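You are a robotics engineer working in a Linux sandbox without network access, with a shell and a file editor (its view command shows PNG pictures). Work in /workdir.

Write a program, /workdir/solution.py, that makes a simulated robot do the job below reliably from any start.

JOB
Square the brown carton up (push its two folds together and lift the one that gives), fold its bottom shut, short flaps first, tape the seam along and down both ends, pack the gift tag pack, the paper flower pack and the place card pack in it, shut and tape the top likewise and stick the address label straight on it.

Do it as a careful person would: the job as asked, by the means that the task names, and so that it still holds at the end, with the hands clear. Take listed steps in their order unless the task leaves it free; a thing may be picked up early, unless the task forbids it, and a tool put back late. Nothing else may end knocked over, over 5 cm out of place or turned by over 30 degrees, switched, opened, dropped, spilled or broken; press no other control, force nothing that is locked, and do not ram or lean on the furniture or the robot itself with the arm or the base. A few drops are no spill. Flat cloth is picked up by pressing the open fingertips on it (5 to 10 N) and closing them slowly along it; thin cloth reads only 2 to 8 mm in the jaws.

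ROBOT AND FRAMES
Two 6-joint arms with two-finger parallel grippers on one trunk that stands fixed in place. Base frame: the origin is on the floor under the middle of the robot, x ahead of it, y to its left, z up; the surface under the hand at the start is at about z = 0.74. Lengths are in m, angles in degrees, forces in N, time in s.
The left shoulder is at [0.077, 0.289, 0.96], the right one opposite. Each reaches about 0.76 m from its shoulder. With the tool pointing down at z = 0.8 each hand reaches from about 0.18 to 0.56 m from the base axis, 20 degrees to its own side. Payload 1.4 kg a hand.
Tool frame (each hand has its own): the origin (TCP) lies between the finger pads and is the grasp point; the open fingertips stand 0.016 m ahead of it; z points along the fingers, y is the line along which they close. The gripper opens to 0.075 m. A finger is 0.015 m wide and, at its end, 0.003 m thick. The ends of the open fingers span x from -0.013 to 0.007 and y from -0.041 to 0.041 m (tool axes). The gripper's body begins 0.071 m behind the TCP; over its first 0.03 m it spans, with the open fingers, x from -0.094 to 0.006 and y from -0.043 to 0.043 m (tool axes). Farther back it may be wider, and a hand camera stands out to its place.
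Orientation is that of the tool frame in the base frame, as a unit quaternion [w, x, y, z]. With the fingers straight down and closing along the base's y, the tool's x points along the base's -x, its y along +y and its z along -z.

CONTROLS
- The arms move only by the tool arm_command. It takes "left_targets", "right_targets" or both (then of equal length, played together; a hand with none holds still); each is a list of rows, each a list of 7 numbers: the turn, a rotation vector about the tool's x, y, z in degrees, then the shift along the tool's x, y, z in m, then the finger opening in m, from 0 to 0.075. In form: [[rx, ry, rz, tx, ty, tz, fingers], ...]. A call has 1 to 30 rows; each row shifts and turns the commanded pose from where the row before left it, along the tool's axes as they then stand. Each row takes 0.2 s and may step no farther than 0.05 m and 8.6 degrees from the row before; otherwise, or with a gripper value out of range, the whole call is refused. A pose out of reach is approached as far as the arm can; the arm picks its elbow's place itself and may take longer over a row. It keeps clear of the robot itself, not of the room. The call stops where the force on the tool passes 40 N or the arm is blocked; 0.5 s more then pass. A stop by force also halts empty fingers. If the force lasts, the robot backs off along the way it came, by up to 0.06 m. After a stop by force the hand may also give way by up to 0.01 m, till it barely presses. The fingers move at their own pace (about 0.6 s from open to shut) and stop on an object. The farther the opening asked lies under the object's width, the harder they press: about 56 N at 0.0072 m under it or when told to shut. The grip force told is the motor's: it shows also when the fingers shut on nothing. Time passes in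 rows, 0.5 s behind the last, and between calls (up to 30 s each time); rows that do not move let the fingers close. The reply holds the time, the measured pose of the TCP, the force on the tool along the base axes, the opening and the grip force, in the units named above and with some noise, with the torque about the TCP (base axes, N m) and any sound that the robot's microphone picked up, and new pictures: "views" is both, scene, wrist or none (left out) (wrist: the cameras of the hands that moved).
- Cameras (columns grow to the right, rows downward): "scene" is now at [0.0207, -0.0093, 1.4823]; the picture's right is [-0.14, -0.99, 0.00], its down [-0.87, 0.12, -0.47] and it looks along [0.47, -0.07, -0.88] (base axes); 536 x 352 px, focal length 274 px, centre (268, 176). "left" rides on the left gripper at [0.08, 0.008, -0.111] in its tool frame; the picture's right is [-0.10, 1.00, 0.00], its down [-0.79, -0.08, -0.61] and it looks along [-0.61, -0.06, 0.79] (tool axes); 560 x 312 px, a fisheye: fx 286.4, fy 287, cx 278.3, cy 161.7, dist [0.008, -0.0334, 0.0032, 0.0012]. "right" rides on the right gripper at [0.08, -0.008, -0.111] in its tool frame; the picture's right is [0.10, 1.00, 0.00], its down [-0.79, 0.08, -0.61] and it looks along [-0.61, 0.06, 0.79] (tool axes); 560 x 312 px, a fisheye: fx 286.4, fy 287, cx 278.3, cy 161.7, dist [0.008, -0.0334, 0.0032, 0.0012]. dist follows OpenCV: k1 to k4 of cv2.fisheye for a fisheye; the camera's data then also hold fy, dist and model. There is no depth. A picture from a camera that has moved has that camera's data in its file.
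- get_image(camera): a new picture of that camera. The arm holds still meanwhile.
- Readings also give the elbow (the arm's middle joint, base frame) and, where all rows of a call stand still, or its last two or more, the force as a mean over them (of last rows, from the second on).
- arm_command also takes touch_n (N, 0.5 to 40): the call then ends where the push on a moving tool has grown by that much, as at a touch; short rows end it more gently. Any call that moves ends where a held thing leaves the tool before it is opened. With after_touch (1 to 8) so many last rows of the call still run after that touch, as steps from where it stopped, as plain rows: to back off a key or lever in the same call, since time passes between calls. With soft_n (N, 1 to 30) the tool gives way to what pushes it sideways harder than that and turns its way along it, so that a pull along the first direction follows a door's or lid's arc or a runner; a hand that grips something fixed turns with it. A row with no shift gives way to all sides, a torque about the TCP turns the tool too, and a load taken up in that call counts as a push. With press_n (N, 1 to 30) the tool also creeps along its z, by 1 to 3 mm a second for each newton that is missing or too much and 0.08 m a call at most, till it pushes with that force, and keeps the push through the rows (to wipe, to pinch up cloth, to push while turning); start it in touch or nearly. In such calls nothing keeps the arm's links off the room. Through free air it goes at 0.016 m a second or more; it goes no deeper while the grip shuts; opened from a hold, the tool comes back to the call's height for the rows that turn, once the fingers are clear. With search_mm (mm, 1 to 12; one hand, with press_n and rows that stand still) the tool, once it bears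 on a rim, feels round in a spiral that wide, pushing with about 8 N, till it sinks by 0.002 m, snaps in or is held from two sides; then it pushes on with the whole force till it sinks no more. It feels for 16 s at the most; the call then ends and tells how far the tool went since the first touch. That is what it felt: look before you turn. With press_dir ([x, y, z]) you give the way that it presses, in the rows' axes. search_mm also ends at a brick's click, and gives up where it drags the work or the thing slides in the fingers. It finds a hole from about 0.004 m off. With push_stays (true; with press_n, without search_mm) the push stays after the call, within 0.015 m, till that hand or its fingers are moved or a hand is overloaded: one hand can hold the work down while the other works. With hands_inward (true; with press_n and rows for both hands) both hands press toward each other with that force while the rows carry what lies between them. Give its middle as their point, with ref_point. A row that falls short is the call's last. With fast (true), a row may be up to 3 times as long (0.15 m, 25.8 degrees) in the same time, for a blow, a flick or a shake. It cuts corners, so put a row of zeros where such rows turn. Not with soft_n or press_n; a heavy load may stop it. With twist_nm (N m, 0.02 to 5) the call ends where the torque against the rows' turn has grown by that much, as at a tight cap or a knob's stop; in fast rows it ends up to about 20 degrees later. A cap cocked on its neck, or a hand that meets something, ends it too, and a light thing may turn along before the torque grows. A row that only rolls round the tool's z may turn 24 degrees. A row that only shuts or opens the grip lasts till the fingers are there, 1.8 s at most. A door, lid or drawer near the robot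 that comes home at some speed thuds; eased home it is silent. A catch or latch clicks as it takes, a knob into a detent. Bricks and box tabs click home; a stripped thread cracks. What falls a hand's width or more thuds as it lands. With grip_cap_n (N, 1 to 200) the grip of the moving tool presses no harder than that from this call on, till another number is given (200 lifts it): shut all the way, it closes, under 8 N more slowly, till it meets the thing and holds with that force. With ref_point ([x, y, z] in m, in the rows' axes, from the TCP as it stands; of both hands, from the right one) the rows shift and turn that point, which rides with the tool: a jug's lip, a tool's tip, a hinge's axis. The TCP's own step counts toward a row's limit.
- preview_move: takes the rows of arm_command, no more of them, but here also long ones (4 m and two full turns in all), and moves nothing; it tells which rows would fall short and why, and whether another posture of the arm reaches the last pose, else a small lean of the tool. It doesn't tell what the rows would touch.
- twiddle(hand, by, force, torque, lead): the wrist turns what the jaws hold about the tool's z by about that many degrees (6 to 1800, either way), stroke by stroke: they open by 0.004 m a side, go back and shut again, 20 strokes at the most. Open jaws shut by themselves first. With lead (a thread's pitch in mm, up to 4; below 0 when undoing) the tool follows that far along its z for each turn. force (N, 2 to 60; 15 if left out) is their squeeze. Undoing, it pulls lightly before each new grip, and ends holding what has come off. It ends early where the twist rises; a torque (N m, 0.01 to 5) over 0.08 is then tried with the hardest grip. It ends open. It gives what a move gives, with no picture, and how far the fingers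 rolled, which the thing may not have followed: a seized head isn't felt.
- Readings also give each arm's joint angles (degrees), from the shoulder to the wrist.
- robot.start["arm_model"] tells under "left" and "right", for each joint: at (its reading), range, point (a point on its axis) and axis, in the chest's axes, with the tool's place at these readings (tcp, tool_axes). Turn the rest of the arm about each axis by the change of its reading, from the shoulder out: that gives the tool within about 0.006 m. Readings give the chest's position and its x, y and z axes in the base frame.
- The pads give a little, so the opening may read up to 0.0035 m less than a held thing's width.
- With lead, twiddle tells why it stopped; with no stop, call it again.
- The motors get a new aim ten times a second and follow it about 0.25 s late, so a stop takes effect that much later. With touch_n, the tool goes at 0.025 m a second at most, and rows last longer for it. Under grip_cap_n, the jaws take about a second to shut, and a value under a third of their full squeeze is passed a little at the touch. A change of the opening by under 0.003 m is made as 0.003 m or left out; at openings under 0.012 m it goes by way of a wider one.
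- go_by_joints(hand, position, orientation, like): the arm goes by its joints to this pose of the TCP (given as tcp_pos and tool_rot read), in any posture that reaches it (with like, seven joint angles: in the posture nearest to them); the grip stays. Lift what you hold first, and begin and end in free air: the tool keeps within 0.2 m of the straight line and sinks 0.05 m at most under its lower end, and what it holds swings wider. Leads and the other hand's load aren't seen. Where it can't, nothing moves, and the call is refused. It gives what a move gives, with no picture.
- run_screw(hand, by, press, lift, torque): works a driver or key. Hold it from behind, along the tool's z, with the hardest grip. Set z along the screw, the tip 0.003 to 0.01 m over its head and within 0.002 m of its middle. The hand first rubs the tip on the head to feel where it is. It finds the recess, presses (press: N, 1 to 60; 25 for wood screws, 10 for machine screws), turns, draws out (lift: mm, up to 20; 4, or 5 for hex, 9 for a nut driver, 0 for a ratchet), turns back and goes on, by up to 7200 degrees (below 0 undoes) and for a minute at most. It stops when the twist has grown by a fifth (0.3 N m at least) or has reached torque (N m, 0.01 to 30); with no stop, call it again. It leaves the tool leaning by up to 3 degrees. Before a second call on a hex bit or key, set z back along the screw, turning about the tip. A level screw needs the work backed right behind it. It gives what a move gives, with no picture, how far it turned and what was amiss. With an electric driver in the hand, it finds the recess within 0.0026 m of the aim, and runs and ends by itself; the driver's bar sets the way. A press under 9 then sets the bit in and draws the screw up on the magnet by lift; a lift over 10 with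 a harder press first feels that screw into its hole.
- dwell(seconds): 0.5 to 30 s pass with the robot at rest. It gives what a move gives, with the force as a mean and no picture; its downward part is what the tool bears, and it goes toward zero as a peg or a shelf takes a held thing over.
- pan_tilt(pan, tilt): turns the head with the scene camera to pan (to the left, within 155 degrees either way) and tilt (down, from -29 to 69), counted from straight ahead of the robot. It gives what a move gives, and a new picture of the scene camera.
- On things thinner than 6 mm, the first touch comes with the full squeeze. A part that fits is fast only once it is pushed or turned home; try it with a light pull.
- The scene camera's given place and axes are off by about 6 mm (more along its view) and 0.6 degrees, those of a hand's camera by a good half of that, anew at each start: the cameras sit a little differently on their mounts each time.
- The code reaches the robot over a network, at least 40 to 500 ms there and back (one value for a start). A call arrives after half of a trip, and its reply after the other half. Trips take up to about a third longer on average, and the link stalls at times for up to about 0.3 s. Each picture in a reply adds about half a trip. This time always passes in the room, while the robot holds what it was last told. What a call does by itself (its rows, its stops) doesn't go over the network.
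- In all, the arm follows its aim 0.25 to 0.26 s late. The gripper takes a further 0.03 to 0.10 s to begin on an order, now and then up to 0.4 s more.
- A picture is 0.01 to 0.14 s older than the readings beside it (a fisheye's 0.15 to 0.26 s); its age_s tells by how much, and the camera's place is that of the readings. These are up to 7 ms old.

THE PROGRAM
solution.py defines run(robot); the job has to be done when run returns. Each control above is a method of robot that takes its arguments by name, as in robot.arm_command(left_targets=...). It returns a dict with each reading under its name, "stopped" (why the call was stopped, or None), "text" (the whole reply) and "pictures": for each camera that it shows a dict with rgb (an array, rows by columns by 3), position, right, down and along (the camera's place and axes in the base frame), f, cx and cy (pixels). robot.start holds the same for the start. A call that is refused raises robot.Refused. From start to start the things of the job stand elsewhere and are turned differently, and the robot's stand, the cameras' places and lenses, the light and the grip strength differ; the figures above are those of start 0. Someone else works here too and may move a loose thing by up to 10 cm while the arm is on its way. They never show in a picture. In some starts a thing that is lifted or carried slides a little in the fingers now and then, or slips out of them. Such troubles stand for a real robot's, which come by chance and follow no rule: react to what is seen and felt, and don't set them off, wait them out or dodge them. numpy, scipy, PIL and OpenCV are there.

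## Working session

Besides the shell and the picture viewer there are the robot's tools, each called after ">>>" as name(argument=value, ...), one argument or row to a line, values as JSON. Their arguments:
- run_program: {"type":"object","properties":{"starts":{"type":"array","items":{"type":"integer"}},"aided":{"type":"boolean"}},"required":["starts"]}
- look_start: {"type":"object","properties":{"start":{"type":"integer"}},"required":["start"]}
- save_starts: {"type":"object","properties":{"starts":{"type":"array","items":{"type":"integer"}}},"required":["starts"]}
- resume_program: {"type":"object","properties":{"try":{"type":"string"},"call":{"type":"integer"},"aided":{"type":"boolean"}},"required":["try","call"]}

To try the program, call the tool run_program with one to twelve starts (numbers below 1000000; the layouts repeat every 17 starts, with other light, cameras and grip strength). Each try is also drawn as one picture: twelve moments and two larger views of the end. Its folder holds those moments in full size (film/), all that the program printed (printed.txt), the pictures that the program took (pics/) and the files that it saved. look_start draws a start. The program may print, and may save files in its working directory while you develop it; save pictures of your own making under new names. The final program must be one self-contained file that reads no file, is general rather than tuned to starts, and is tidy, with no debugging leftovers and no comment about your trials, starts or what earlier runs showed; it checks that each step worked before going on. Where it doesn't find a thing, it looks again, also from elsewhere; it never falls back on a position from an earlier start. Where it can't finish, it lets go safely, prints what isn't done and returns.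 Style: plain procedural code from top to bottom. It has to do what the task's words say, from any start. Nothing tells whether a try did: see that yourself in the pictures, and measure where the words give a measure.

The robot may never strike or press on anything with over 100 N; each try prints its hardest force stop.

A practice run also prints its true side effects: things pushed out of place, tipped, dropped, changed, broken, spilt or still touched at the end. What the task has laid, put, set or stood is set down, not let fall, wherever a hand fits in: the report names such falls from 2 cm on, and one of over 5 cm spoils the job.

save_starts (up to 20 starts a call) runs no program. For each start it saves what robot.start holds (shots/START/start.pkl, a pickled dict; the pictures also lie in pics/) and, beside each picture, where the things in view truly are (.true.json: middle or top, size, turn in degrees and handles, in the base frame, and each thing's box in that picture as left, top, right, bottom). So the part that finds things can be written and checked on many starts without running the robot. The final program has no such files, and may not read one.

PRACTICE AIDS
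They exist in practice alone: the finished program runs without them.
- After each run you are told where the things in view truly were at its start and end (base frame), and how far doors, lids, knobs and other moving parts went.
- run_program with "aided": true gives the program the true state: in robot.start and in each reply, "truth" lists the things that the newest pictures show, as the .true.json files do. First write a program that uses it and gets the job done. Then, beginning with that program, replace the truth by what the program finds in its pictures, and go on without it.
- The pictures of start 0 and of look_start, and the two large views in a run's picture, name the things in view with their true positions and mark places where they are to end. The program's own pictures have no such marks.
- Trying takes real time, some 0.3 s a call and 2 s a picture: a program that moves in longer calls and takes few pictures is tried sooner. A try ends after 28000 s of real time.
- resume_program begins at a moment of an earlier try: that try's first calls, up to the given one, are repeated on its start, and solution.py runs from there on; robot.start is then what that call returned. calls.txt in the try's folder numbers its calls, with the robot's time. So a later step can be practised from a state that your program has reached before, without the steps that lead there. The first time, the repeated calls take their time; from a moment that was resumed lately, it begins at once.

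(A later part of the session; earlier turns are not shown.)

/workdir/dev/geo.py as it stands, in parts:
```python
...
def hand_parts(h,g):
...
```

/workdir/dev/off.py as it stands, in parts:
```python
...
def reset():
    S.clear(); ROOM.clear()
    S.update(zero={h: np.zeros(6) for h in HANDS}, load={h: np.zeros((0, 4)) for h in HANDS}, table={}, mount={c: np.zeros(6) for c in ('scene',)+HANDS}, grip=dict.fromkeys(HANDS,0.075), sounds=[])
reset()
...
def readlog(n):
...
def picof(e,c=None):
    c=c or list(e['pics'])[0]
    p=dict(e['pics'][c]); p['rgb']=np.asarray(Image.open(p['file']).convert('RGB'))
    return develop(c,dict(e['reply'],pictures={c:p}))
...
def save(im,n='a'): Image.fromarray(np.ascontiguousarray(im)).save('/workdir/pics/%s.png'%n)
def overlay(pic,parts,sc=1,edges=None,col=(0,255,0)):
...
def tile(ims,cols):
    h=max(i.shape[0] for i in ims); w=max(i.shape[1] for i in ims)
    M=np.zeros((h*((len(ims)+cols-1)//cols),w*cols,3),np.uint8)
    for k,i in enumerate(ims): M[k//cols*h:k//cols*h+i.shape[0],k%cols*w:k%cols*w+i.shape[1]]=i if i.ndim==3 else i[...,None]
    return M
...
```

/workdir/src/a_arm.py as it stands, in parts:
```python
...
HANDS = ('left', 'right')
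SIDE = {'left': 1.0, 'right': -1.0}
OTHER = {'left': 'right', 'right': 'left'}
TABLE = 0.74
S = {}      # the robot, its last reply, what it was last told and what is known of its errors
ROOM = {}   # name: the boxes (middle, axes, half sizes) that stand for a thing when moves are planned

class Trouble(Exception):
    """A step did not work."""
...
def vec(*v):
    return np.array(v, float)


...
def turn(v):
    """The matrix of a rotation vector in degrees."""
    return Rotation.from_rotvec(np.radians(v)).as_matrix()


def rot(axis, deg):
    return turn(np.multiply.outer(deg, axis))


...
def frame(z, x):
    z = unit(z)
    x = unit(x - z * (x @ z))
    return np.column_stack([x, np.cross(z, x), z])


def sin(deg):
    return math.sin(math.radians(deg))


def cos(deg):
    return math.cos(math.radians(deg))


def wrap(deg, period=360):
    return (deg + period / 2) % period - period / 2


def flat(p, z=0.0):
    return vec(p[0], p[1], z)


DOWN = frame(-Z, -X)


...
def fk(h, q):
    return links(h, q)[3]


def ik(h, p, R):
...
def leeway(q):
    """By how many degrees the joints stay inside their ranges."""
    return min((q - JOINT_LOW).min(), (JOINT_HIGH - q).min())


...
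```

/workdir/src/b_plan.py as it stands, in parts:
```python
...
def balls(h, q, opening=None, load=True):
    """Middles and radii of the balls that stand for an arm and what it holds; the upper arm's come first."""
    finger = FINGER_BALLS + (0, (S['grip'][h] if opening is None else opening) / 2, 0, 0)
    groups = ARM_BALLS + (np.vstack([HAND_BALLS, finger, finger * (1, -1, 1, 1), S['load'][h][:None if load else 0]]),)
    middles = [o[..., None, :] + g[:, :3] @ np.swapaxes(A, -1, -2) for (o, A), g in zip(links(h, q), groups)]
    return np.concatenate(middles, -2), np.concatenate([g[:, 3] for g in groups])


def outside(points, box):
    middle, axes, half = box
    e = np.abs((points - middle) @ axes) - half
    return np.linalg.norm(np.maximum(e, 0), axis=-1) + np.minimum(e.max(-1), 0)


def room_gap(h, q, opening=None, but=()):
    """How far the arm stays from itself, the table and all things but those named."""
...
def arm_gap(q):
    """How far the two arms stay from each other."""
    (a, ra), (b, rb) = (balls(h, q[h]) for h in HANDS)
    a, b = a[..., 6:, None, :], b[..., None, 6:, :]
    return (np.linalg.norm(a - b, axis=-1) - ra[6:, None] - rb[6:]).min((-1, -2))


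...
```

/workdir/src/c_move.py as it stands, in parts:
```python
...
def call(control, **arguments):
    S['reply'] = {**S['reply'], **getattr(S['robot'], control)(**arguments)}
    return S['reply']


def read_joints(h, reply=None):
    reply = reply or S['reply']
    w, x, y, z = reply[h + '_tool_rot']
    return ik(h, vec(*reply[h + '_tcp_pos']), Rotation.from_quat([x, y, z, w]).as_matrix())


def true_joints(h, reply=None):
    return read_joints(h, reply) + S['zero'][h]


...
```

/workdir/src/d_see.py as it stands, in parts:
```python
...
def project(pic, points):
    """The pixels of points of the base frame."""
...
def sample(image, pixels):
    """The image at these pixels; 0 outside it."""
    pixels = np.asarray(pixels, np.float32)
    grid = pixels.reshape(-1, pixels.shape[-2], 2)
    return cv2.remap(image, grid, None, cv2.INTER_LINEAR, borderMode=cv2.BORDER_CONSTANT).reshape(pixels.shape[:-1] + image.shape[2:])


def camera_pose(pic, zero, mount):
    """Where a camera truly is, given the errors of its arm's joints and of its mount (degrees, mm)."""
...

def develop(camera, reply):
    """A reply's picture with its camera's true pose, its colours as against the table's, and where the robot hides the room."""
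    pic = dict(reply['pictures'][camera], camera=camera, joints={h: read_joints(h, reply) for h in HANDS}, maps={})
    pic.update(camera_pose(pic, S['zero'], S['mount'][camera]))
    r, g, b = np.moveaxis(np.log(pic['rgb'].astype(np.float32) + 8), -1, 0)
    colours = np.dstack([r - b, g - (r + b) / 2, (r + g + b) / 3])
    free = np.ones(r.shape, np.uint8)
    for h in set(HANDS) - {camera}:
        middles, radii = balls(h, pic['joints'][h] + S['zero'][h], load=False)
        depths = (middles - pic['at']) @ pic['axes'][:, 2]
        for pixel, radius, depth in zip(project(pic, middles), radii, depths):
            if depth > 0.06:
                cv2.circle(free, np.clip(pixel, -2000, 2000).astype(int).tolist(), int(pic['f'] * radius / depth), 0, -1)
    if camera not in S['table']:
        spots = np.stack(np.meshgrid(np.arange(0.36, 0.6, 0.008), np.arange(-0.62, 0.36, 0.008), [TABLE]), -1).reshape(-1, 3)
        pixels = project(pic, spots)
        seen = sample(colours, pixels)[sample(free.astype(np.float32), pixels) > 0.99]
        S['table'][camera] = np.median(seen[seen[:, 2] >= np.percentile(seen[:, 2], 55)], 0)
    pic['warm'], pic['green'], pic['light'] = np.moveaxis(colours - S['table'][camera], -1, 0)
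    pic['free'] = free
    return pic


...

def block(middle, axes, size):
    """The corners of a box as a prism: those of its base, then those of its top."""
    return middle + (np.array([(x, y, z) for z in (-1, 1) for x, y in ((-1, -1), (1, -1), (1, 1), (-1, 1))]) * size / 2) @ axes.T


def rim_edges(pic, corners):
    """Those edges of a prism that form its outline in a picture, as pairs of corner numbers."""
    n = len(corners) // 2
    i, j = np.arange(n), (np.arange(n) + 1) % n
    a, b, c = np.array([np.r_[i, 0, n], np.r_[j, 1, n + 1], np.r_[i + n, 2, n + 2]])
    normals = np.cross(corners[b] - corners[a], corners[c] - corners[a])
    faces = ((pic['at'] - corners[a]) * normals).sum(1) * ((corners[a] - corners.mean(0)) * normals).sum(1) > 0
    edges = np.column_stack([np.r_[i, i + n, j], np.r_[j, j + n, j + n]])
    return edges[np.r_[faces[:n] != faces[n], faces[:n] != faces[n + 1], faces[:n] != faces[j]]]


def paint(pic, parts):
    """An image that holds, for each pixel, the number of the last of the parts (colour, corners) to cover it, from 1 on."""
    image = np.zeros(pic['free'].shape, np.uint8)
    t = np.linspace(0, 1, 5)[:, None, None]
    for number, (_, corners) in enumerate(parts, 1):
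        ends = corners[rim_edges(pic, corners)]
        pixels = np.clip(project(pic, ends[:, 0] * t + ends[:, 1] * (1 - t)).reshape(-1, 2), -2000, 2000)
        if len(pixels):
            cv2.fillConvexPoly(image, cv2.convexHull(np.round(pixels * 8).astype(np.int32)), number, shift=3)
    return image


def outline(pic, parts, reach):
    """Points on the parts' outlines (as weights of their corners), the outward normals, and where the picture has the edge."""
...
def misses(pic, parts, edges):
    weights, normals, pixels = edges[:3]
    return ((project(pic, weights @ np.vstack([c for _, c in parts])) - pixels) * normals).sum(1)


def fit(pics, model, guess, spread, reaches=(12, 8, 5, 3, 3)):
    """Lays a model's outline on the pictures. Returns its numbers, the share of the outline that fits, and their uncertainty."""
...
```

View /workdir/pics/a.png

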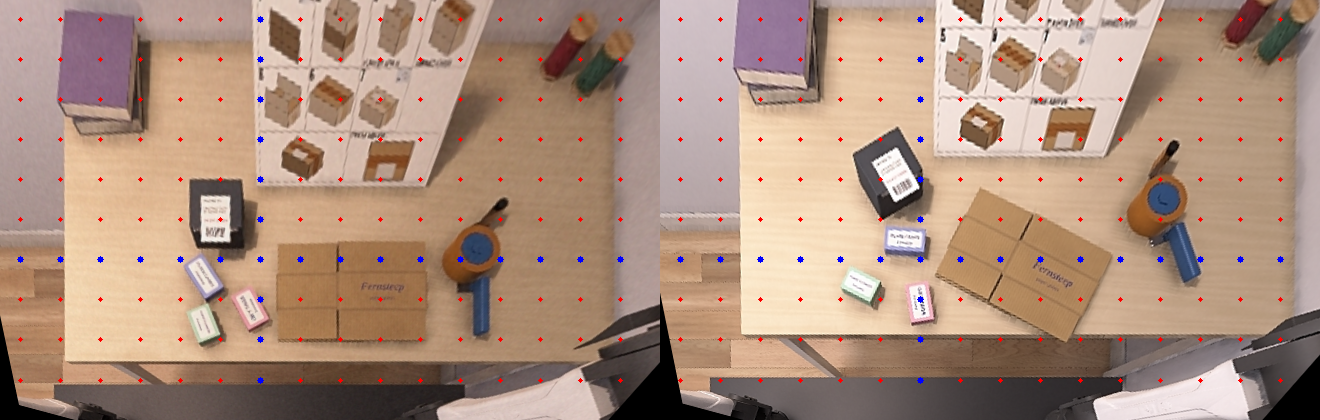

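```bash
cd /workdir; grep -n "def " dev/mot.py dev/kin.py | tr '\n' ';' | cut -c1-1500; echo; sed -n '/^def tipat/,$p' dev/mot.py | head -110; sed -n '/^def gun(/,/^def /p' dev/geo.py
```

```text
dev/mot.py:7:def init(robot):;dev/mot.py:18:def pose(h):;dev/mot.py:23:def force(h):;dev/mot.py:27:def gap(h):;dev/mot.py:31:def go(left=None, right=None, step=0.035, turn=8.0, hold=0, tag='', **kw):;dev/mot.py:86:def shot(cam):;dev/mot.py:95:def log(kind, tag, cmd, r):;dev/mot.py:101:def tipat(p, R):;dev/mot.py:105:def push(h, tip, R, f, g=None):;dev/mot.py:109:def truth(r=None, only=''):;dev/mot.py:127:def look_pose(h, cam, target, off=20):;dev/mot.py:146:def jway(h, p, R, g=None, via=()):;dev/mot.py:160:def gun_axes(u, e):;dev/mot.py:167:def gun_way(o, G, f=(0, 0, 0)):;dev/mot.py:172:def gun_read():;dev/mot.py:178:def heard(r):;dev/kin.py:16:def vec(*v):;dev/kin.py:20:def unit(v):;dev/kin.py:25:def rot(axis, deg):;dev/kin.py:29:def rotvec(R):;dev/kin.py:33:def quat_to_mat(q):;dev/kin.py:37:def mat_to_quat(R):;dev/kin.py:42:def frame(z, x):;dev/kin.py:49:def fk(h, q, links=False):;dev/kin.py:69:def ik(h, p, R):;dev/kin.py:89:def jacobian(h, q):;dev/kin.py:102:def loaded(h, p, R, f, at=None, f2=None, at2=None):;dev/kin.py:113:def hand_points(opening):;dev/kin.py:126:def clearance(pts, boxes):;dev/kin.py:135:def posture(h, tips, wishes, opening=0.0, boxes=(), stiff=(1, 1, 1), room=0.012, margin=10):;dev/kin.py:139:    def cost(v):;

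def tipat(p, R):
    return np.asarray(p, float) - R[:, 2] * 0.016


def push(h, tip, R, f, g=None):
    return (*loaded(h, tipat(tip, R), R, f, np.asarray(tip, float)), g)


def truth(r=None, only=''):
    r = r or S.get('pic')
    out = []
    for t in r.get('truth', []):
        if only in t['name']:
            n = t['name'].replace('brown carton', 'C').replace(' flap', '').replace('bottom', 'B').replace('top', 'T')
            if 'now' in t:
                out.append('%s %.1f' % (n, t['now']))
            elif 'centre' in t and (only or 'pack' not in n and 'feeder' not in n and 'leaflet' not in n):
                out.append('%s %s y%.0f t%s' % (n, t['centre'], t['yaw'], t['tilt']))
            elif 'top' in t:
                out.append('%s %s' % (n, t['top']))
    print('     T:', '; '.join(out))


CAM_P = {'left': vec(0.08, 0.008, -0.111), 'right': vec(0.08, -0.008, -0.111)}


def look_pose(h, cam, target, off=20):
    """Tool pose that puts the camera at cam, with target off degrees above the picture's middle."""
    d = unit(np.asarray(target) - cam)
    a = math.radians(37.6 - off)
    dt = vec(-math.sin(a), 0, math.cos(a))
    best = None
    for k in range(0, 360, 10):
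        F = frame(d, rot(d, k) @ np.cross(d, vec(0.3, 0.5, 0.8)))
        R = F @ frame(dt, X).T
        p = cam - R @ CAM_P[h]
        q, m = ik(h, p, R)
        low = min((p + R @ vec(x, y, z))[2] for x, y, z in [(0, .04, .016), (0, -.04, .016), (-.094, .045, -.07), (-.094, -.045, -.07)])
        sc = min(m, 15) + min(low - 0.82, 0) * 300 - abs(q[5]) * 0.02
        if best is None or sc > best[0]:
            best = (sc, p, R, m, low)
    print('look', best[1], best[3], best[4])
    return best[1], best[2]


def jway(h, p, R, g=None, via=()):
    """Waypoints that lead to a pose along a straight line in joint space."""
    qs = [ik(h, *S['cmd'][h])[0]] + [np.array(v, float) for v in via] + [ik(h, p, R)[0]]
    out = []
    for a, b in zip(qs, qs[1:]):
        n = max(1, math.ceil(np.abs(b - a).max() / 6))
        out += [(*fk(h, a + (b - a) * (i + 1) / n), g) for i in range(n)]
    return out


GP = vec(-0.195, 0.033, -0.007)
GR = frame(-Z, X)


def gun_axes(u, e):
    e = math.radians(e)
    gx = -(u * math.cos(e) + Z * math.sin(e))
    gy = -u * math.sin(e) + Z * math.cos(e)
    return np.column_stack([gx, gy, np.cross(gx, gy)])


def gun_way(o, G, f=(0, 0, 0)):
    o = np.asarray(o, float)
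    return (*loaded('right', o + G @ GP, G @ GR, f, o, [0, 0, 4.0], o + G @ vec(-0.11, 0.04, 0)), 0.0)


def gun_read():
    p, R = pose('right')
    G = R @ GR.T
    return p - G @ GP, G


def heard(r):
    return [w.strip() for l in r['text'].split('\n') if l.startswith('heard:') for w in l[6:].split(',')]
def gun(o,G):
    """o: roller centre, G: gun axes"""
    P={'roller':cyl((0,0,-0.025),(0,0,0.025),0.0125),'roll':cyl((-0.108,0.0575,-0.025),(-0.108,0.0575,0.025),0.055,16),'handle':boxpts((-0.295,0.021,-0.016),(-0.175,0.045,0.016)),
       'blade':boxpts((-0.022,0.012,-0.025),(-0.011,0.023,0.025)),'plate':np.array([(x,y,z) for x,y in ((0,-0.005),(0,0.02),(-0.1,0.07),(-0.19,0.06),(-0.19,0.025)) for z in (-0.029,-0.026)])}
    return {'g:'+k:v@G.T+o for k,v in P.items()}
def carton(o,C,th=90,B=(0,0,0,0),T=(0,0,0,0)):
```

```bash
cd /workdir; python3 - <<'E'
import re
s=open('src/d_see.py').read()
old=s[s.index('def develop('):s.index('def block(')]
new='''def hand_parts(h, q, opening):
    p, R = fk(h, q)
    finger = np.vstack([block(vec(-0.0445, 0.015, -0.071), vec(0.101, 0.03, 0))[:4], block(vec(-0.0015, 0.0015, 0.016), vec(0.015, 0.003, 0))[:4]])
    finger += Y * opening / 2
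    return [(None, p + c @ R.T) for c in (finger, finger * (1, -1, 1), block(vec(-0.045, 0, -0.075), vec(0.1, 0.1, 0.02)))]


def develop(camera, reply):
    """A reply's picture with its camera's true pose, its colours as against the table's, and where the robot hides the room."""
    pic = dict(reply['pictures'][camera], camera=camera, joints={h: read_joints(h, reply) for h in HANDS}, maps={})
    pic.update(camera_pose(pic, S['zero'], S['mount'][camera]))
    r, g, b = np.moveaxis(np.log(pic['rgb'].astype(np.float32) + 8), -1, 0)
    colours = np.dstack([r - b, g - (r + b) / 2 - 0.13 * (r - b), (r + g + b) / 3])
    if camera in HANDS:
        hidden = paint(pic, hand_parts(camera, pic['joints'][camera] + S['zero'][camera], reply[camera + '_finger_gap']))
    else:
        hidden = paint(pic, [(None, block(vec(0.1, 0, 0.89), vec(0.1, 0.82, 0.02)))])
    hidden = cv2.dilate(hidden, np.ones((9, 9)))
    for h in set(HANDS) - {camera}:
        middles, radii = balls(h, pic['joints'][h] + S['zero'][h], load=False)
        depths = (middles - pic['at']) @ pic['axes'][:, 2]
        for pixel, radius, depth in zip(project(pic, middles), radii, depths):
            if depth > 0.06 and np.abs(pixel - (pic['cx'], pic['cy'])).max() < 330:
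                cv2.circle(hidden, pixel.astype(int).tolist(), int(pic['f'] * radius / depth), 1, -1)
    pic['free'] = (hidden == 0).astype(np.float32)
    if camera not in S['table']:
        spots = np.stack(np.meshgrid(np.arange(0.36, 0.58, 0.008), np.arange(-0.7, 0.4, 0.008), [TABLE]), -1).reshape(-1, 3)
        pixels = project(pic, spots)
        seen = sample(colours, pixels)[sample(pic['free'], pixels) > 0.99]
        S['table'][camera] = np.median(seen[seen[:, 2] >= np.percentile(seen[:, 2], 55)], 0)
    pic['warm'], pic['green'], pic['light'] = np.moveaxis(colours - S['table'][camera], -1, 0)
    return pic


def look(camera):
    return develop(camera, call('get_image', camera=camera))


def colour_map(pic, colour):
    """Per pixel: 1 where it has that colour, -1 where it has not, 0 where that cannot be told."""
    if colour not in pic['maps']:
        warm, green, light = pic['warm'], pic['green'], pic['light']
        tests = {'brown': lambda: [(warm - 0.15) / 0.12, (green + 0.11) / 0.04],
                 'table': lambda: [(light + 0.7) / 0.2, (0.15 - warm) / 0.1, np.maximum((warm + 0.2) / 0.08, light / 0.02)],
                 'pink': lambda: [(-green - 0.065) / 0.04, (warm + 0.27) / 0.08],
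                 'green': lambda: [(green - 0.045) / 0.025, (warm + 0.5) / 0.1, (0.25 - warm) / 0.1],
                 'blue': lambda: [(-1.26 * warm - 2 * green - 0.52) / 0.12, (warm + 1) / 0.1],
                 'navy': lambda: [(-warm - 0.6) / 0.2],
                 'orange': lambda: [(warm - 0.55) / 0.2],
                 'black': lambda: [(-light - 0.6) / 0.25, (-warm - 0.08) / 0.08],
                 'white': lambda: [(light + 0.6) / 0.3, (-warm - 0.1) / 0.08]}[colour]()
        known = pic['free'] if colour in ('black', 'white') else pic['free'] * np.clip((light + 2.2) / 0.4, 0, 1)
        pic['maps'][colour] = (np.clip(np.min(tests, 0), -1, 1) * known).astype(np.float32)
    return pic['maps'][colour]


'''
s=s.replace(old,new)
old=s[s.index('def block('):s.index('def rim_edges(')]
s=s.replace(old,'')
s=s.replace("image = np.zeros(pic['free'].shape, np.uint8)","image = np.zeros(pic['rgb'].shape[:2], np.uint8)")
s+='''

def search(pic, model, guess, reach, turns):
    """Shifts and turns a model (x, y, turn, ...) to where a picture's colours match it best. Returns its numbers and the match, up to 1."""
    cell, best = 0.003, (guess, -1.0)
    corners = np.vstack([c for _, c in model(guess)])
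    half = int(np.linalg.norm(corners[:, :2] - guess[:2], axis=1).max() / cell + np.ptp(corners[:, 2]) / cell) + 6
    n = int(reach / cell) + 1
    steps = np.arange(-half - n, half + n + 1) * cell
    pixels = project(pic, np.stack(np.meshgrid(guess[0] + steps, guess[1] + steps, corners[:, 2].mean(), indexing='ij'), -1)[:, :, 0])
    colours = {colour for colour, _ in model(guess)} - {None}
    maps = {colour: sample(colour_map(pic, colour), pixels) for colour in colours}
    for more in turns:
        numbers = np.r_[guess[:2], guess[2] + more, guess[3:]]
        parts = model(numbers)
        image = np.round(sample(paint(pic, parts), np.round(pixels[n:-n, n:-n]))).astype(int)
        kinds = np.array(['room'] + [colour for colour, _ in parts])[image]
        match = 0
        for colour in colours:
            inside = (kinds == colour).astype(np.float32)
            ring = cv2.dilate(inside, np.ones((9, 9))) * (kinds == 'room')
            pattern = (inside / (inside.sum() + 1) - 0.5 * ring / (ring.sum() + 1)).astype(np.float32)
            match = match + cv2.matchTemplate(maps[colour], pattern, cv2.TM_CCORR) / 1.5 / len(colours)
        if match.max() > best[1]:
            numbers[:2] += (np.array(np.unravel_index(match.argmax(), match.shape)) - n) * cell
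            best = (numbers, match.max())
    return best
'''
open('src/d_see.py','w').write(s)
a=open('src/a_arm.py').read()
a=a.replace('''DOWN = frame(-Z, -X)
''','''def block(middle, size, axes=np.eye(3)):
    """The corners of a box as a prism: those of its base, then those of its top."""
    return middle + (np.array([(x, y, z) for z in (-1, 1) for x, y in ((-1, -1), (1, -1), (1, 1), (-1, 1))]) * size / 2) @ axes.T


def disc(middle, radius, height):
    return middle + np.array([(radius * cos(a), radius * sin(a), z) for z in (-height / 2, height / 2) for a in range(0, 360, 20)])


DOWN = frame(-Z, -X)
''')
a=a.replace('''ROOM = {}   # name''','''WHERE = {}  # name: a thing's x, y and turn, as last seen
ROOM = {}   # name''')
open('src/a_arm.py','w').write(a)
E
cat > src/e_things.py <<'E'


# ---------------------------------------------------------------- the things

PACKS = {'gift tag pack': ('pink', vec(0.092, 0.056, 0.024)),
         'paper flower pack': ('green', vec(0.08, 0.056, 0.034)),
         'place card pack': ('blue', vec(0.096, 0.054, 0.03))}
GUN_HEIGHT = 0.769
SHAPES = {name: [(colour, block(Z * (TABLE + size[2] / 2), size)), (None, block(Z * (TABLE + size[2]), size * (0.84, 0.76, 0.01)))]
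          for name, (colour, size) in PACKS.items()}
SHAPES['table'] = [('table', block(vec(0.4, 0, TABLE - 0.001), vec(0.8, 1.38, 0.002)))]
SHAPES['leaflet'] = [('white', block(vec(0.057, 0, 0.872), vec(0.002, 0.42, 0.288), rot(Y, 23)))]
SHAPES['feeder'] = [('black', block(vec(0, 0, 0.777), vec(0.118, 0.12, 0.074))), ('white', block(vec(-0.033, 0, 0.815), vec(0.1, 0.064, 0.0005)))]
SHAPES['gun'] = [('navy', block(vec(-0.235, 0.033, GUN_HEIGHT), vec(0.12, 0.024, 0.032))),
                 ('orange', disc(vec(-0.108, 0.0575, GUN_HEIGHT), 0.055, 0.05)),
                 (None, disc(vec(-0.108, 0.0575, GUN_HEIGHT + 0.025), 0.034, 0.002)), (None, disc(Z * GUN_HEIGHT, 0.0125, 0.05))]
SHAPES['flat carton'] = [('brown', block(vec(0, y, z), vec(*size), rot(X, slope))) for y, z, size, slope in (
    (0.075, 0.742, (0.243, 0.214, 0.003), 0), (0.075, 0.742, (0.091, 0.222, 0.004), 0), (0.11, 0.7475, (0.237, 0.146, 0.003), -2),
    (0.11, 0.7475, (0.091, 0.152, 0.004), -2), (-0.11, 0.7465, (0.237, 0.146, 0.003), 0), (-0.075, 0.7505, (0.243, 0.214, 0.003), 0),
    (-0.075, 0.7495, (0.091, 0.222, 0.006), 0))]
AWAY = {h: (vec(0.15, SIDE[h] * 0.54, 1.0), rot(Z, SIDE[h] * 70) @ DOWN, []) for h in HANDS}


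def placed(parts, v):
    return [(colour, corners @ rot(Z, v[2]).T + flat(v)) for colour, corners in parts]


def model_of(name):
    return lambda v: placed(SHAPES[name], v)


def note(name, v, parts=None):
    """Keeps where a thing is, and the room that it takes."""
    WHERE[name] = np.array(v, float)
    W = rot(Z, v[2])
    ROOM[name] = [(flat(v) + W @ (c.min(0) + c.max(0)) / 2, W, np.ptp(c, axis=0) / 2) for _, c in parts or SHAPES[name]]


def locate(name, pics, guess, reach, turns):
    """Finds a thing near a guess and notes it. Tells whether it was there."""
    model = model_of(name)
    v, match = search(pics[0], model, vec(*guess), reach, turns)
    if np.linalg.norm(v[:2] - guess[:2]) > 0.04:
        v, match = search(pics[0], model, v, 0.03, (-12, -6, 0, 6, 12))
    v, share, _ = fit(pics, model, v, (0.01, 0.01, 6), (5, 4, 3, 3))
    S['seen'] = (name, round(float(match), 2), round(share, 2))
    if match < 0.3 or share < 0.25:
        return False
    note(name, v)
    return True


def survey(pic):
    """Finds all things on the table. Returns the names of those that it misses."""
    if locate('table', [pic], (0.25, -0.2, 0), 0.2, (-8, -4, 0, 4, 8)):
        front, W = flat(WHERE['table']), rot(Z, WHERE['table'][2])
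        ROOM['table'] = [(front + W @ vec(0.4, -0.79, 1), W, vec(1, 0.1, 1)), (front + W @ vec(0.7, 0, TABLE), W, vec(0.15, 0.69, 0.12))]
        if locate('leaflet', [pic], (*(front + W @ X * 0.44)[:2], 0), 0.2, (-8, -4, 0, 4, 8)):
            foot, W = flat(WHERE['leaflet']), rot(Z, WHERE['leaflet'][2])
            ROOM['leaflet'] = [(foot + W @ vec(0.1, 0, 0.854), W @ rot(Y, 23), vec(0.047, 0.21, 0.144))]
        for name, most in (('flat carton', 90), ('gun', 180), ('feeder', 180), *((name, 90) for name in PACKS)):
            locate(name, [pic], (front[0] + 0.2, front[1], 0), 0.6, np.arange(-most, most, 7.5 if name == 'flat carton' else 15))
    return [name for name in SHAPES if name not in WHERE]
E
cat > /tmp/c8.py <<'E'
exec(open('/workdir/dev/off.py').read())
runs=[os.path.basename(r) for r in sorted(glob.glob('/workdir/runs/06[12]_*'))]
ims=[]
_loc=locate
def locate(*a):
    r=_loc(*a); seen.append(S['seen']); return r
for run in runs[1:]:
    reset(); WHERE.clear(); L=readlog(run); T=LAY[int(run.split('start')[1])%17]; seen=[]
    p=[picof(e) for e in L if 'scene' in e['pics']][0]
    t0=time.time(); miss=survey(p); 
    err=[]
    for n in PACKS:
        if n in WHERE: err.append(np.r_[(WHERE[n][:2]-T[n]['centre'][:2])*1000,wrap(WHERE[n][2]-T[n]['yaw'],180)].round().astype(int).tolist())
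    print(run[4:],'%.1fs'%(time.time()-t0),miss,' '.join('%s %.2f/%.2f'%(a[:2],b,c) for a,b,c in seen),err,WHERE['table'].round(2))
    ims.append(overlay(p,[q for n in WHERE for q in model_of(n)(WHERE[n])])[20:290,60:480])
save(tile([ims[k] for k in (0,2,6,8,10,11)],3))
E
python3 /tmp/c8.py
```

```text
Traceback (most recent call last):
  File "/tmp/c8.py", line 14, in <module>
    print(run[4:],'%.1fs'%(time.time()-t0),miss,' '.join('%s %.2f/%.2f'%(a[:2],b,c) for a,b,c in seen),err,WHERE['table'].round(2))
                                                                                                           ~~~~~^^^^^^^^^
KeyError: 'table'
```

View /workdir/pics/a.png

```text
The path /workdir/pics/a.png does not exist. Please provide a valid path.
```

```bash
cd /workdir; cat > /tmp/c9.py <<'E'
exec(open('/workdir/dev/off.py').read())
ims=[]
for run in ('061_start13','062_start24','062_start25'):
    reset(); L=readlog(run)
    p=[picof(e) for e in L if 'scene' in e['pics']][0]
    print(locate('table', [p], (0.25, -0.2, 0), 0.2, (-8, -4, 0, 4, 8)),S['seen'],WHERE)
    ims+=[cv2.resize(((colour_map(p,c)+1)*127).astype(np.uint8),None,fx=0.7,fy=0.7) for c in ('table','white','green')]
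save(tile(ims,3))
E
python3 /tmp/c9.py
```

```text
False ('table', 0.25, np.float64(0.14)) {}
False ('table', 0.22, np.float64(0.01)) {}
False ('table', 0.33, np.float64(0.02)) {}
```

View /workdir/pics/a.png

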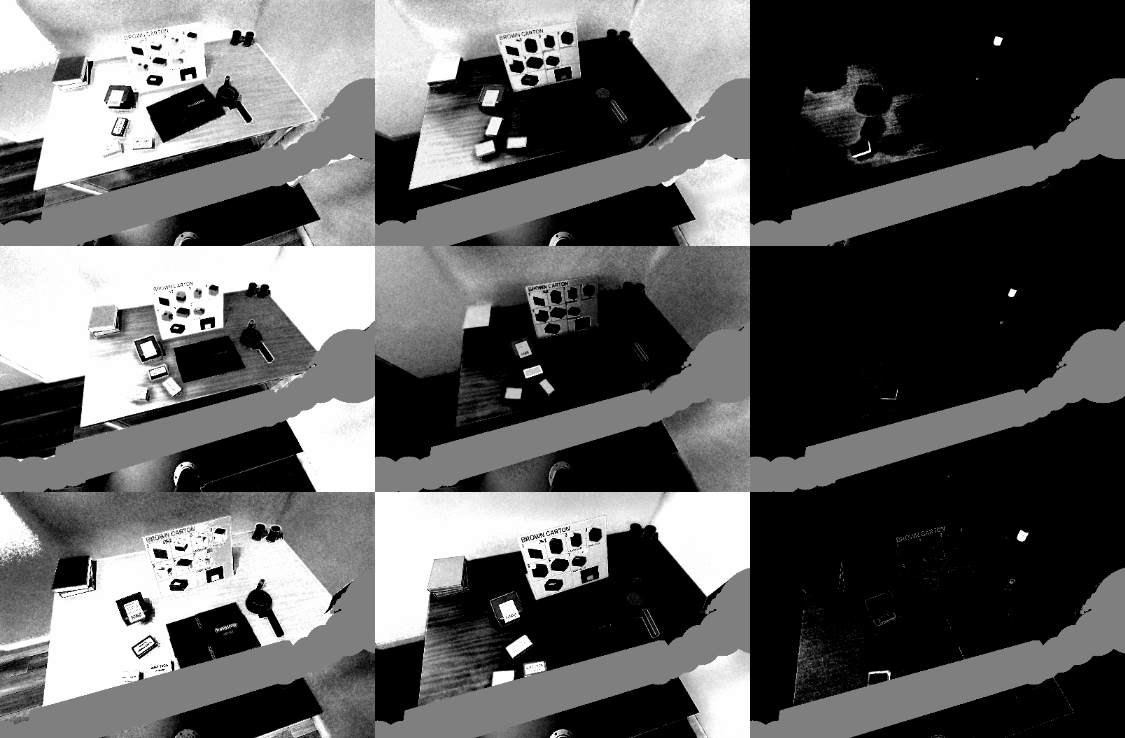

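```bash
cd /workdir; python3 - <<'E'
s=open('src/d_see.py').read()
s=s.replace('''        seen = sample(colours, pixels)[sample(pic['free'], pixels) > 0.99]
        S['table'][camera] = np.median(seen[seen[:, 2] >= np.percentile(seen[:, 2], 55)], 0)
    pic['warm'], pic['green'], pic['light'] = np.moveaxis(colours - S['table'][camera], -1, 0)
''','''        seen = sample(np.dstack([colours, r]), pixels)[sample(pic['free'], pixels) > 0.99]
        bright = seen[seen[:, 2] >= np.percentile(seen[:, 2], 45)]
        S['table'][camera] = np.median(bright[bright[:, 3] <= max(math.log(258), np.percentile(bright[:, 3], 10)), :3], 0)
    pic['warm'], pic['green'], pic['light'] = np.moveaxis(colours - S['table'][camera], -1, 0)
''')
s=s.replace('''                 'table': lambda: [(light + 0.7) / 0.2, (0.15 - warm) / 0.1, np.maximum((warm + 0.2) / 0.08, light / 0.02)],
''','')
s=s.replace("(0.25 - warm) / 0.1],","(0.25 - warm) / 0.1, (246.0 - pic['rgb'][..., 0]) / 5],")
s=s.replace('''        known = pic['free'] if colour in ('black', 'white') else pic['free'] * np.clip((light + 2.2) / 0.4, 0, 1)
''','''        known = pic['free'] if colour in ('black', 'white') else pic['free'] * np.clip((light + 2.2) / 0.4, 0, 1)
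        if colour in ('pink', 'green'):
            known = known * (pic['rgb'][..., 1] < 250)
''')
s=s.replace('''            match = match + cv2.matchTemplate(maps[colour], pattern, cv2.TM_CCORR) / 1.5 / len(colours)
''','''            whole, sure = (cv2.matchTemplate(m, pattern, cv2.TM_CCORR) for m in (maps[colour], np.maximum(maps[colour], 0)))
            match = match + np.minimum((whole + 0.5) / 2, 1.5 * sure) / len(colours)
''')
open('src/d_see.py','w').write(s)
s=open('src/e_things.py').read()
import re
s=re.sub(r"SHAPES\['table'\].*\n","",s); s=re.sub(r"SHAPES\['leaflet'\].*\n","",s)
s=s[:s.index('def survey')]+'''def survey(pic):
    """Finds the things on the table. Returns the names of those that it misses."""
    for name, middle, most in (('flat carton', (0.42, -0.2), 90), ('gun', (0.55, -0.45), 180), ('feeder', (0.5, 0.05), 180),
                               *((name, (0.38, 0.05), 90) for name in PACKS)):
        locate(name, [pic], (*middle, 0), 0.35, np.arange(-most, most, 7.5 if name == 'flat carton' else 15))
    return [name for name in SHAPES if name not in WHERE]
'''
s=s.replace("if match < 0.3 or share < 0.25:","if match < 0.2 or share < 0.15:")
open('src/e_things.py','w').write(s)
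E
sed -i "s/,WHERE\['table'\].round(2))/)/" /tmp/c8.py; python3 /tmp/c8.py
```

```text
start13 1.0s ['feeder'] fl 0.81/0.79 gu 0.66/0.65 fe 0.53/0.13 gi 0.49/0.45 pa 0.53/0.40 pl 0.34/0.40 [[-8, -4, 1], [-5, 1, 1], [-3, 3, 0]]
start3 1.0s [] fl 0.85/0.98 gu 0.56/0.56 fe 0.74/0.45 gi 0.78/0.60 pa 0.65/0.85 pl 0.57/0.50 [[9, 9, 2], [10, 12, -4], [15, 9, 5]]
start9 1.0s [] fl 0.86/0.64 gu 0.68/0.58 fe 0.75/0.54 gi 0.85/0.70 pa 0.73/1.00 pl 0.63/0.75 [[20, 8, 0], [22, 9, -2], [25, 5, 4]]
start17 1.0s [] fl 0.90/0.81 gu 0.66/0.61 fe 0.66/0.25 gi 0.85/0.90 pa 0.79/0.88 pl 0.62/0.77 [[3, 1, 1], [4, 1, -1], [7, 2, -1]]
start18 1.0s [] fl 0.86/0.85 gu 0.63/0.56 fe 0.58/0.33 gi 0.77/1.00 pa 0.66/0.90 pl 0.55/0.55 [[9, -3, 1], [10, -1, 1], [8, -5, 0]]
start19 1.0s [] fl 0.86/0.78 gu 0.66/0.53 fe 0.63/0.18 gi 0.83/0.92 pa 0.71/1.00 pl 0.59/0.58 [[-1, -2, 1], [2, 1, -1], [3, 1, 6]]
start20 1.1s [] fl 0.87/0.84 gu 0.63/0.57 fe 0.73/0.48 gi 0.81/0.65 pa 0.69/1.00 pl 0.59/0.60 [[8, 7, 1], [9, 8, 1], [15, 7, 0]]
start21 1.0s [] fl 0.87/0.80 gu 0.61/0.61 fe 0.69/0.44 gi 0.75/0.75 pa 0.73/0.85 pl 0.54/0.45 [[9, -9, 6], [10, -10, 1], [14, -8, -1]]
start22 1.0s [] fl 0.91/0.87 gu 0.63/0.61 fe 0.64/0.44 gi 0.79/0.80 pa 0.72/0.80 pl 0.60/0.65 [[2, 10, -1], [6, 16, 2], [7, 14, -8]]
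start23 1.0s [] fl 0.89/0.90 gu 0.62/0.61 fe 0.57/0.17 gi 0.82/0.86 pa 0.75/1.00 pl 0.52/0.55 [[11, -1, 0], [12, -2, -1], [17, 0, -1]]
start24 1.1s ['feeder'] fl 0.86/0.78 gu 0.61/0.50 fe 0.49/0.03 gi 0.56/0.55 pa 0.46/0.50 pl 0.57/0.40 [[11, -2, -1], [16, 2, -1], [21, -1, -1]]
start25 1.1s ['paper flower pack'] fl 0.78/0.91 gu 0.66/0.53 fe 0.62/0.61 gi 0.64/0.65 pa 0.28/0.08 pl 0.60/0.62 [[1, 6, 0], [3, 8, 2]]
```

View /workdir/pics/a.png

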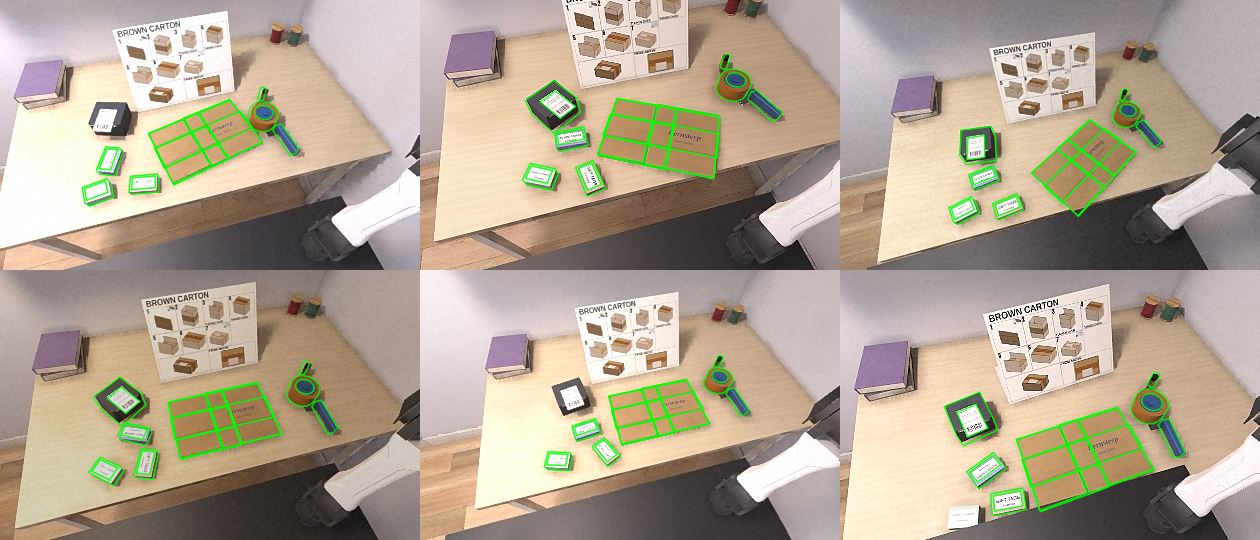

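```bash
cd /workdir; cat > src/f_survey.py <<'E'


# ---------------------------------------------------------------- getting to know the room and the robot's errors

CAMERA = vec(0.08, 0, -0.111)


def viewpoints(h, target, near, far, lean=55):
    """Sets of joint angles, clear of everything, from which the hand's camera has the target in view."""
    azimuth, tilt, distance, roll = np.random.default_rng(0).uniform((0, 0, near, 0), (360, lean, far, 360), (4000, 4)).T
    sights = rot(Z, azimuth) @ rot(Y, tilt) @ rot(Z, roll) @ DOWN
    tools = sights @ rot(Y, 22)
    q = [ik(h, p, R) for p, R in zip(target - sights[:, :, 2] * distance[:, None] - tools @ CAMERA, tools)]
    q = np.array([angles for angles in q if leeway(angles) > 6]).reshape(-1, 6)
    if len(q) == 0:
        return q
    return q[(room_gap(h, q) > 0.05) & (arm_gap({h: q, OTHER[h]: true_joints(OTHER[h])}) > 0.07)]


def carton_edges(pic):
    """Points on the flat carton's outline, in its own frame, with the normals and pixels of their edges in the picture."""
    def model(v):
        return placed([(colour, (c - Z * TABLE) @ turn(vec(*v[4:], 0)).T + Z * (TABLE + v[3])) for colour, c in SHAPES['flat carton']], v)
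    v, _ = search(pic, model, np.r_[WHERE['flat carton'], 0, 0, 0], 0.07, (-12, -8, -4, 0, 4, 8, 12))
    v, share, _ = fit([pic], model, v, (0.01, 0.01, 3, 0.012, 3, 3), (12, 8, 5, 3, 3))
    weights, normals, pixels, _ = outline(pic, model(v), 3)
    good = np.abs(misses(pic, model(v), (weights, normals, pixels))) < (1.5 if share > 0.35 else 0)
    return weights[good] @ np.vstack([c for _, c in SHAPES['flat carton']]), normals[good], pixels[good]


def solve_errors(pics):
    """The errors of the joints' readings and of the cameras' mounts that make all pictures of the flat carton agree."""
    edges = [carton_edges(pic) for pic in pics]
    spread = np.r_[[0.5, 0.5, 0.6, 1.6, 1.3, 3.2] * 2, [0.25, 0.25, 0.15, 2.2, 2.2, 2.2] * 2, 0.45, 0.45, 0.2, 2.5, 2.5, 4, 0.03, 0.03, 3]

    def unpack(x):
        x = x * spread
        return dict(zip(HANDS, x[:12].reshape(2, 6))), dict(zip(HANDS + ('scene',), x[12:30].reshape(3, 6))), WHERE['flat carton'] + x[30:]

    def residuals(x):
        zero, mount, v = unpack(x)
        return np.concatenate([((project({**pic, **camera_pose(pic, zero, mount[pic['camera']])}, points @ rot(Z, v[2]).T + flat(v))
                                 - pixels) * normals).sum(1) for pic, (points, normals, pixels) in zip(pics, edges)])
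    x = np.zeros(len(spread))
    for scale in (30, 10, 3, 2, 2):
        r = residuals(x)
        J = np.column_stack([residuals(x + d) - r for d in np.eye(len(x)) * 0.01]) * 100
        w = 0.06 / (1 + (r / scale) ** 2)
        x -= np.linalg.solve(J.T @ (J * w[:, None]) + np.eye(len(x)), J.T @ (w * r) + x)
    used = [pic['camera'] for pic, e in zip(pics, edges) if len(e[0]) > 40]
    S['seen'] = ('calibration', used.count('left'), used.count('right'), round(float(np.median(np.abs(r))), 2))
    if min(used.count(h) for h in HANDS) < 3 or 'scene' not in used or np.median(np.abs(r)) > 1.3:
        return False
    S['zero'], S['mount'], v = unpack(x)
    note('flat carton', v)
    return True
E
cat > /tmp/c10.py <<'E'
exec(open('/workdir/dev/off.py').read())
for run in ('061_start3','061_start9','061_start13'):
    L=readlog(run); T=LAY[int(run.split('start')[1])%17]; Z0=None
    for sel in (np.s_[:],np.s_[::2],np.s_[1::2],np.s_[::3]):
        reset(); WHERE.clear()
        sc=[e for e in L if 'scene' in e['pics']]
        survey(picof(sc[0]))
        pics=[picof(sc[0])]+[picof(e) for h in HANDS for e in [e for e in L if h in e['pics']][sel]]
        t0=time.time(); ok=solve_errors(pics); seen=S['seen']
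        survey(picof(sc[0])); err=[]
        for n in PACKS:
            if n in WHERE: err.append(np.r_[(WHERE[n][:2]-T[n]['centre'][:2])*1000].round().astype(int).tolist())
        t=T['brown carton']; c=vec(*t['centre'])+rot(Z,t['yaw'])@X*0.075
        Z0=Z0 or S['zero']
        d=[]
        for h in HANDS:
            q=ik(h,vec(0.43,-0.19+SIDE[h]*0.1,0.9),aim_:=rot(X,-SIDE[h]*45)@rot(Z,-SIDE[h]*90)@DOWN)
            d.append(((fk(h,q+S['zero'][h])[0]-fk(h,q+Z0[h])[0])*1000).round().astype(int).tolist())
        print(run[4:],ok,'%.1fs'%(time.time()-t0),seen[1:],S['zero']['left'].round(1),S['zero']['right'].round(1),((WHERE['flat carton'][:2]-c[:2])*1000).round(),err,d)
E
python3 /tmp/c10.py
```

```text
start3 True 4.3s (12, 13, 0.51) [ 0.8  0.4  0.  -1.6 -1.5  3.8] [-1.   0.1  0.3  1.   0.  -1.7] [-6. -6.] [[-1, -4], [1, -2], [5, -4]] [[0, 0, 0], [0, 0, 0]]
start3 True 2.7s (6, 7, 0.46) [ 0.7  0.3  0.1 -1.4 -1.4  3.9] [-0.8 -0.   0.2  1.1  0.  -1.7] [-6. -5.] [[0, -3], [3, -2], [6, -3]] [[0, 1, 0], [0, 1, 1]]
start3 True 2.4s (6, 6, 0.49) [ 0.2  0.1  0.1 -1.3 -1.5  3.8] [-0.4  0.2  0.3  0.9  0.  -1.6] [-3. -3.] [[2, -1], [5, 0], [6, -2]] [[3, 4, 2], [0, 4, -1]]
start3 True 2.4s (5, 5, 0.47) [ 0.4  0.1 -0.3 -0.7 -1.5  3.8] [-0.4  0.2  0.3  0.8  0.  -1.5] [-4. -3.] [[1, -1], [4, 0], [6, -1]] [[2, 3, 3], [0, 4, -1]]
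start9 False 4.4s (0, 13, 0.93) [0. 0. 0. 0. 0. 0.] [0. 0. 0. 0. 0. 0.] [20.  6.] [[20, 8], [22, 9], [25, 5]] [[0, 0, 0], [0, 0, 0]]
start9 False 2.9s (0, 7, 0.7) [0. 0. 0. 0. 0. 0.] [0. 0. 0. 0. 0. 0.] [20.  6.] [[20, 8], [22, 9], [25, 5]] [[0, 0, 0], [0, 0, 0]]
start9 False 2.8s (0, 6, 0.55) [0. 0. 0. 0. 0. 0.] [0. 0. 0. 0. 0. 0.] [20.  6.] [[20, 8], [22, 9], [25, 5]] [[0, 0, 0], [0, 0, 0]]
start9 False 2.6s (0, 5, 0.59) [0. 0. 0. 0. 0. 0.] [0. 0. 0. 0. 0. 0.] [20.  6.] [[20, 8], [22, 9], [25, 5]] [[0, 0, 0], [0, 0, 0]]
start13 True 4.8s (13, 13, 0.56) [-1.7  0.4  0.1  2.  -0.3  0.1] [ 0.6  0.  -0.1 -1.4 -1.6 -2.4] [-0.  7.] [[2, 7], [4, 15], [9, 17]] [[0, 0, 0], [0, 0, 0]]
start13 True 3.1s (7, 7, 0.56) [-1.5  0.2  0.4  1.9 -0.3  0. ] [ 0.7 -0.  -0.3 -1.  -1.5 -2.2] [-1.  6.] [[1, 7], [4, 14], [6, 17]] [[-1, 0, 1], [0, 0, 1]]
start13 True 2.5s (6, 6, 0.5) [-1.2  0.6  0.   1.5 -0.2  0.1] [ 0.1 -0.1  0.2 -1.5 -1.5 -2.4] [1. 3.] [[3, 4], [5, 10], [10, 11]] [[-1, -4, 0], [-1, -3, -1]]
start13 True 2.3s (5, 5, 0.5) [-1.5  0.2 -0.1  2.  -0.3 -0.1] [ 0.3 -0.2  0.2 -1.6 -1.5 -2.5] [1. 4.] [[3, 4], [5, 12], [12, 14]] [[0, -2, 3], [0, -2, 0]]
```

```bash
cd /workdir; python3 - <<'E'
s=open('src/d_see.py').read()
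old=s[s.index("    if camera not in S['table']:"):s.index("    return pic\n\n\ndef look")]
s=s.replace(old,'''    if camera not in S['colours']:
        S['colours'][camera] = learn_colours(pic, np.dstack([colours, r]))
    table, gain = S['colours'][camera]
    pic['warm'], pic['green'], pic['light'] = np.moveaxis((colours - table) * (gain, gain, 1), -1, 0)
''')
s=s.replace('''def develop(''','''def learn_colours(pic, colours):
    """How a camera shows the table, and the gain that gives the flat carton its usual warmth."""
    middle = WHERE.get('flat carton', (0.42, -0.15))
    spots = np.stack(np.meshgrid(np.arange(-0.05, 0.17, 0.007), np.arange(-0.5, 0.5, 0.007), [TABLE]), -1).reshape(-1, 3) + flat(middle)
    pixels = project(pic, spots)
    seen, shown = sample(colours, pixels), sample(pic['free'], pixels) > 0.99
    away = np.min([outside(spots, box) for boxes in ROOM.values() for box in boxes] + [np.ones(len(spots))], 0)
    table = seen[shown & (away > 0.025)]
    card = seen[shown & (np.linalg.norm(spots[:, :2] - middle[:2], axis=1) < 0.09)]
    if min(len(table), len(card)) < 20:
        raise Trouble('a camera does not show the table')
    table = table[table[:, 2] >= np.percentile(table[:, 2], 40)]
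    table = np.median(table[table[:, 3] <= max(math.log(258), np.percentile(table[:, 3], 10)), :3], 0)
    return table, 0.31 / np.clip(np.median(card[:, 0]) - table[0], 0.19, 0.4) if 'flat carton' in WHERE else 1.0


def develop(''')
open('src/d_see.py','w').write(s)
for f in ('src/c_move.py','dev/off.py'):
    t=open(f).read().replace('table={}','colours={}'); open(f,'w').write(t)
t=open('src/f_survey.py').read().replace('w = 0.06 /','w = 0.015 /'); open('src/f_survey.py','w').write(t)
t=open('/tmp/c10.py').read().replace("        pics=[picof(sc[0])]","        S['colours'].clear(); pics=[picof(sc[0])]").replace("(np.s_[:],np.s_[::2],np.s_[1::2],np.s_[::3])","(np.s_[:],np.s_[1::2],np.s_[::3])")+"    print({k:(v[0].round(2),round(float(v[1]),2)) for k,v in S['colours'].items()})\n"
open('/tmp/c10.py','w').write(t)
E
python3 /tmp/c10.py
```

```text
start3 True 4.6s (12, 13, 0.58) [ 0.5  0.2  0.1 -1.3 -1.5  3.8] [-0.5  0.1  0.3  1.   0.1 -1.5] [-2. -1.] [[2, 1], [5, 2], [6, 0]] [[0, 0, 0], [0, 0, 0]]
start3 True 2.5s (6, 6, 0.6) [ 0.1 -0.1 -0.  -0.8 -1.5  3.7] [-0.1  0.2  0.3  0.9  0.1 -1.4] [-1.  1.] [[4, 3], [6, 3], [9, 1]] [[2, 3, 3], [0, 2, -1]]
start3 True 2.4s (5, 5, 0.58) [ 0.2 -0.1 -0.2 -0.6 -1.4  3.7] [-0.1  0.2  0.1  0.9  0.  -1.4] [-1.  2.] [[3, 4], [5, 5], [8, 2]] [[1, 3, 3], [1, 3, 0]]
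{'scene': (array([ 0.3 , -0.04,  5.36], dtype=float32), 1.15), 'left': (array([ 0.24, -0.05,  5.28], dtype=float32), 1.06), 'right': (array([ 0.26, -0.03,  5.35], dtype=float32), 1.15)}
start9 True 4.5s (13, 13, 0.91) [-0.6  0.3  0.4  1.3  0.2  6.8] [ 0.4 -0.4 -0.4 -0.4  1.2  2.6] [3. 2.] [[7, -2], [7, 4], [8, 1]] [[0, 0, 0], [0, 0, 0]]
start9 True 3.0s (6, 6, 0.68) [-0.8  0.3  0.2  1.2  0.3  7. ] [-0.1 -0.5 -0.1 -1.2  1.1  1.6] [6. 1.] [[9, -2], [9, 4], [13, 1]] [[2, 1, 1], [3, -3, -1]]
start9 True 2.7s (5, 5, 0.72) [-0.4  0.3  0.2  1.2  0.3  6.7] [ 0.1 -0.4 -0.2 -0.6  1.2  2.3] [ 4. -0.] [[7, 2], [8, 2], [11, -1]] [[0, -2, 1], [0, -2, -1]]
{'scene': (array([ 0.31, -0.03,  5.33], dtype=float32), 1.09), 'left': (array([ 0.39, -0.03,  5.09], dtype=float32), 1.31), 'right': (array([ 0.33, -0.02,  5.25], dtype=float32), 1.04)}
start13 False 5.0s (13, 0, 0.58) [0. 0. 0. 0. 0. 0.] [0. 0. 0. 0. 0. 0.] [-13.  -6.] [[-9, -5], [-5, 0], [-3, 0]] [[0, 0, 0], [0, 0, 0]]
start13 True 3.0s (6, 6, 0.58) [-0.8  0.6  0.1  1.1 -0.1  0.1] [-0.1 -0.1  0.2 -1.4 -1.5 -2.3] [-2. -1.] [[0, 0], [3, 6], [7, 8]] [[1, 9, -8], [7, 2, 1]]
start13 False 2.4s (5, 0, 0.48) [0. 0. 0. 0. 0. 0.] [0. 0. 0. 0. 0. 0.] [-13.  -6.] [[-9, -5], [-5, 0], [-3, 0]] [[0, 0, 0], [0, 0, 0]]
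{'scene': (array([ 0.27, -0.03,  5.32], dtype=float32), 1.22), 'left': (array([ 0.27, -0.02,  5.15], dtype=float32), 1.11), 'right': (array([ 0.05, -0.02,  5.49], dtype=float32), 0.77)}
```

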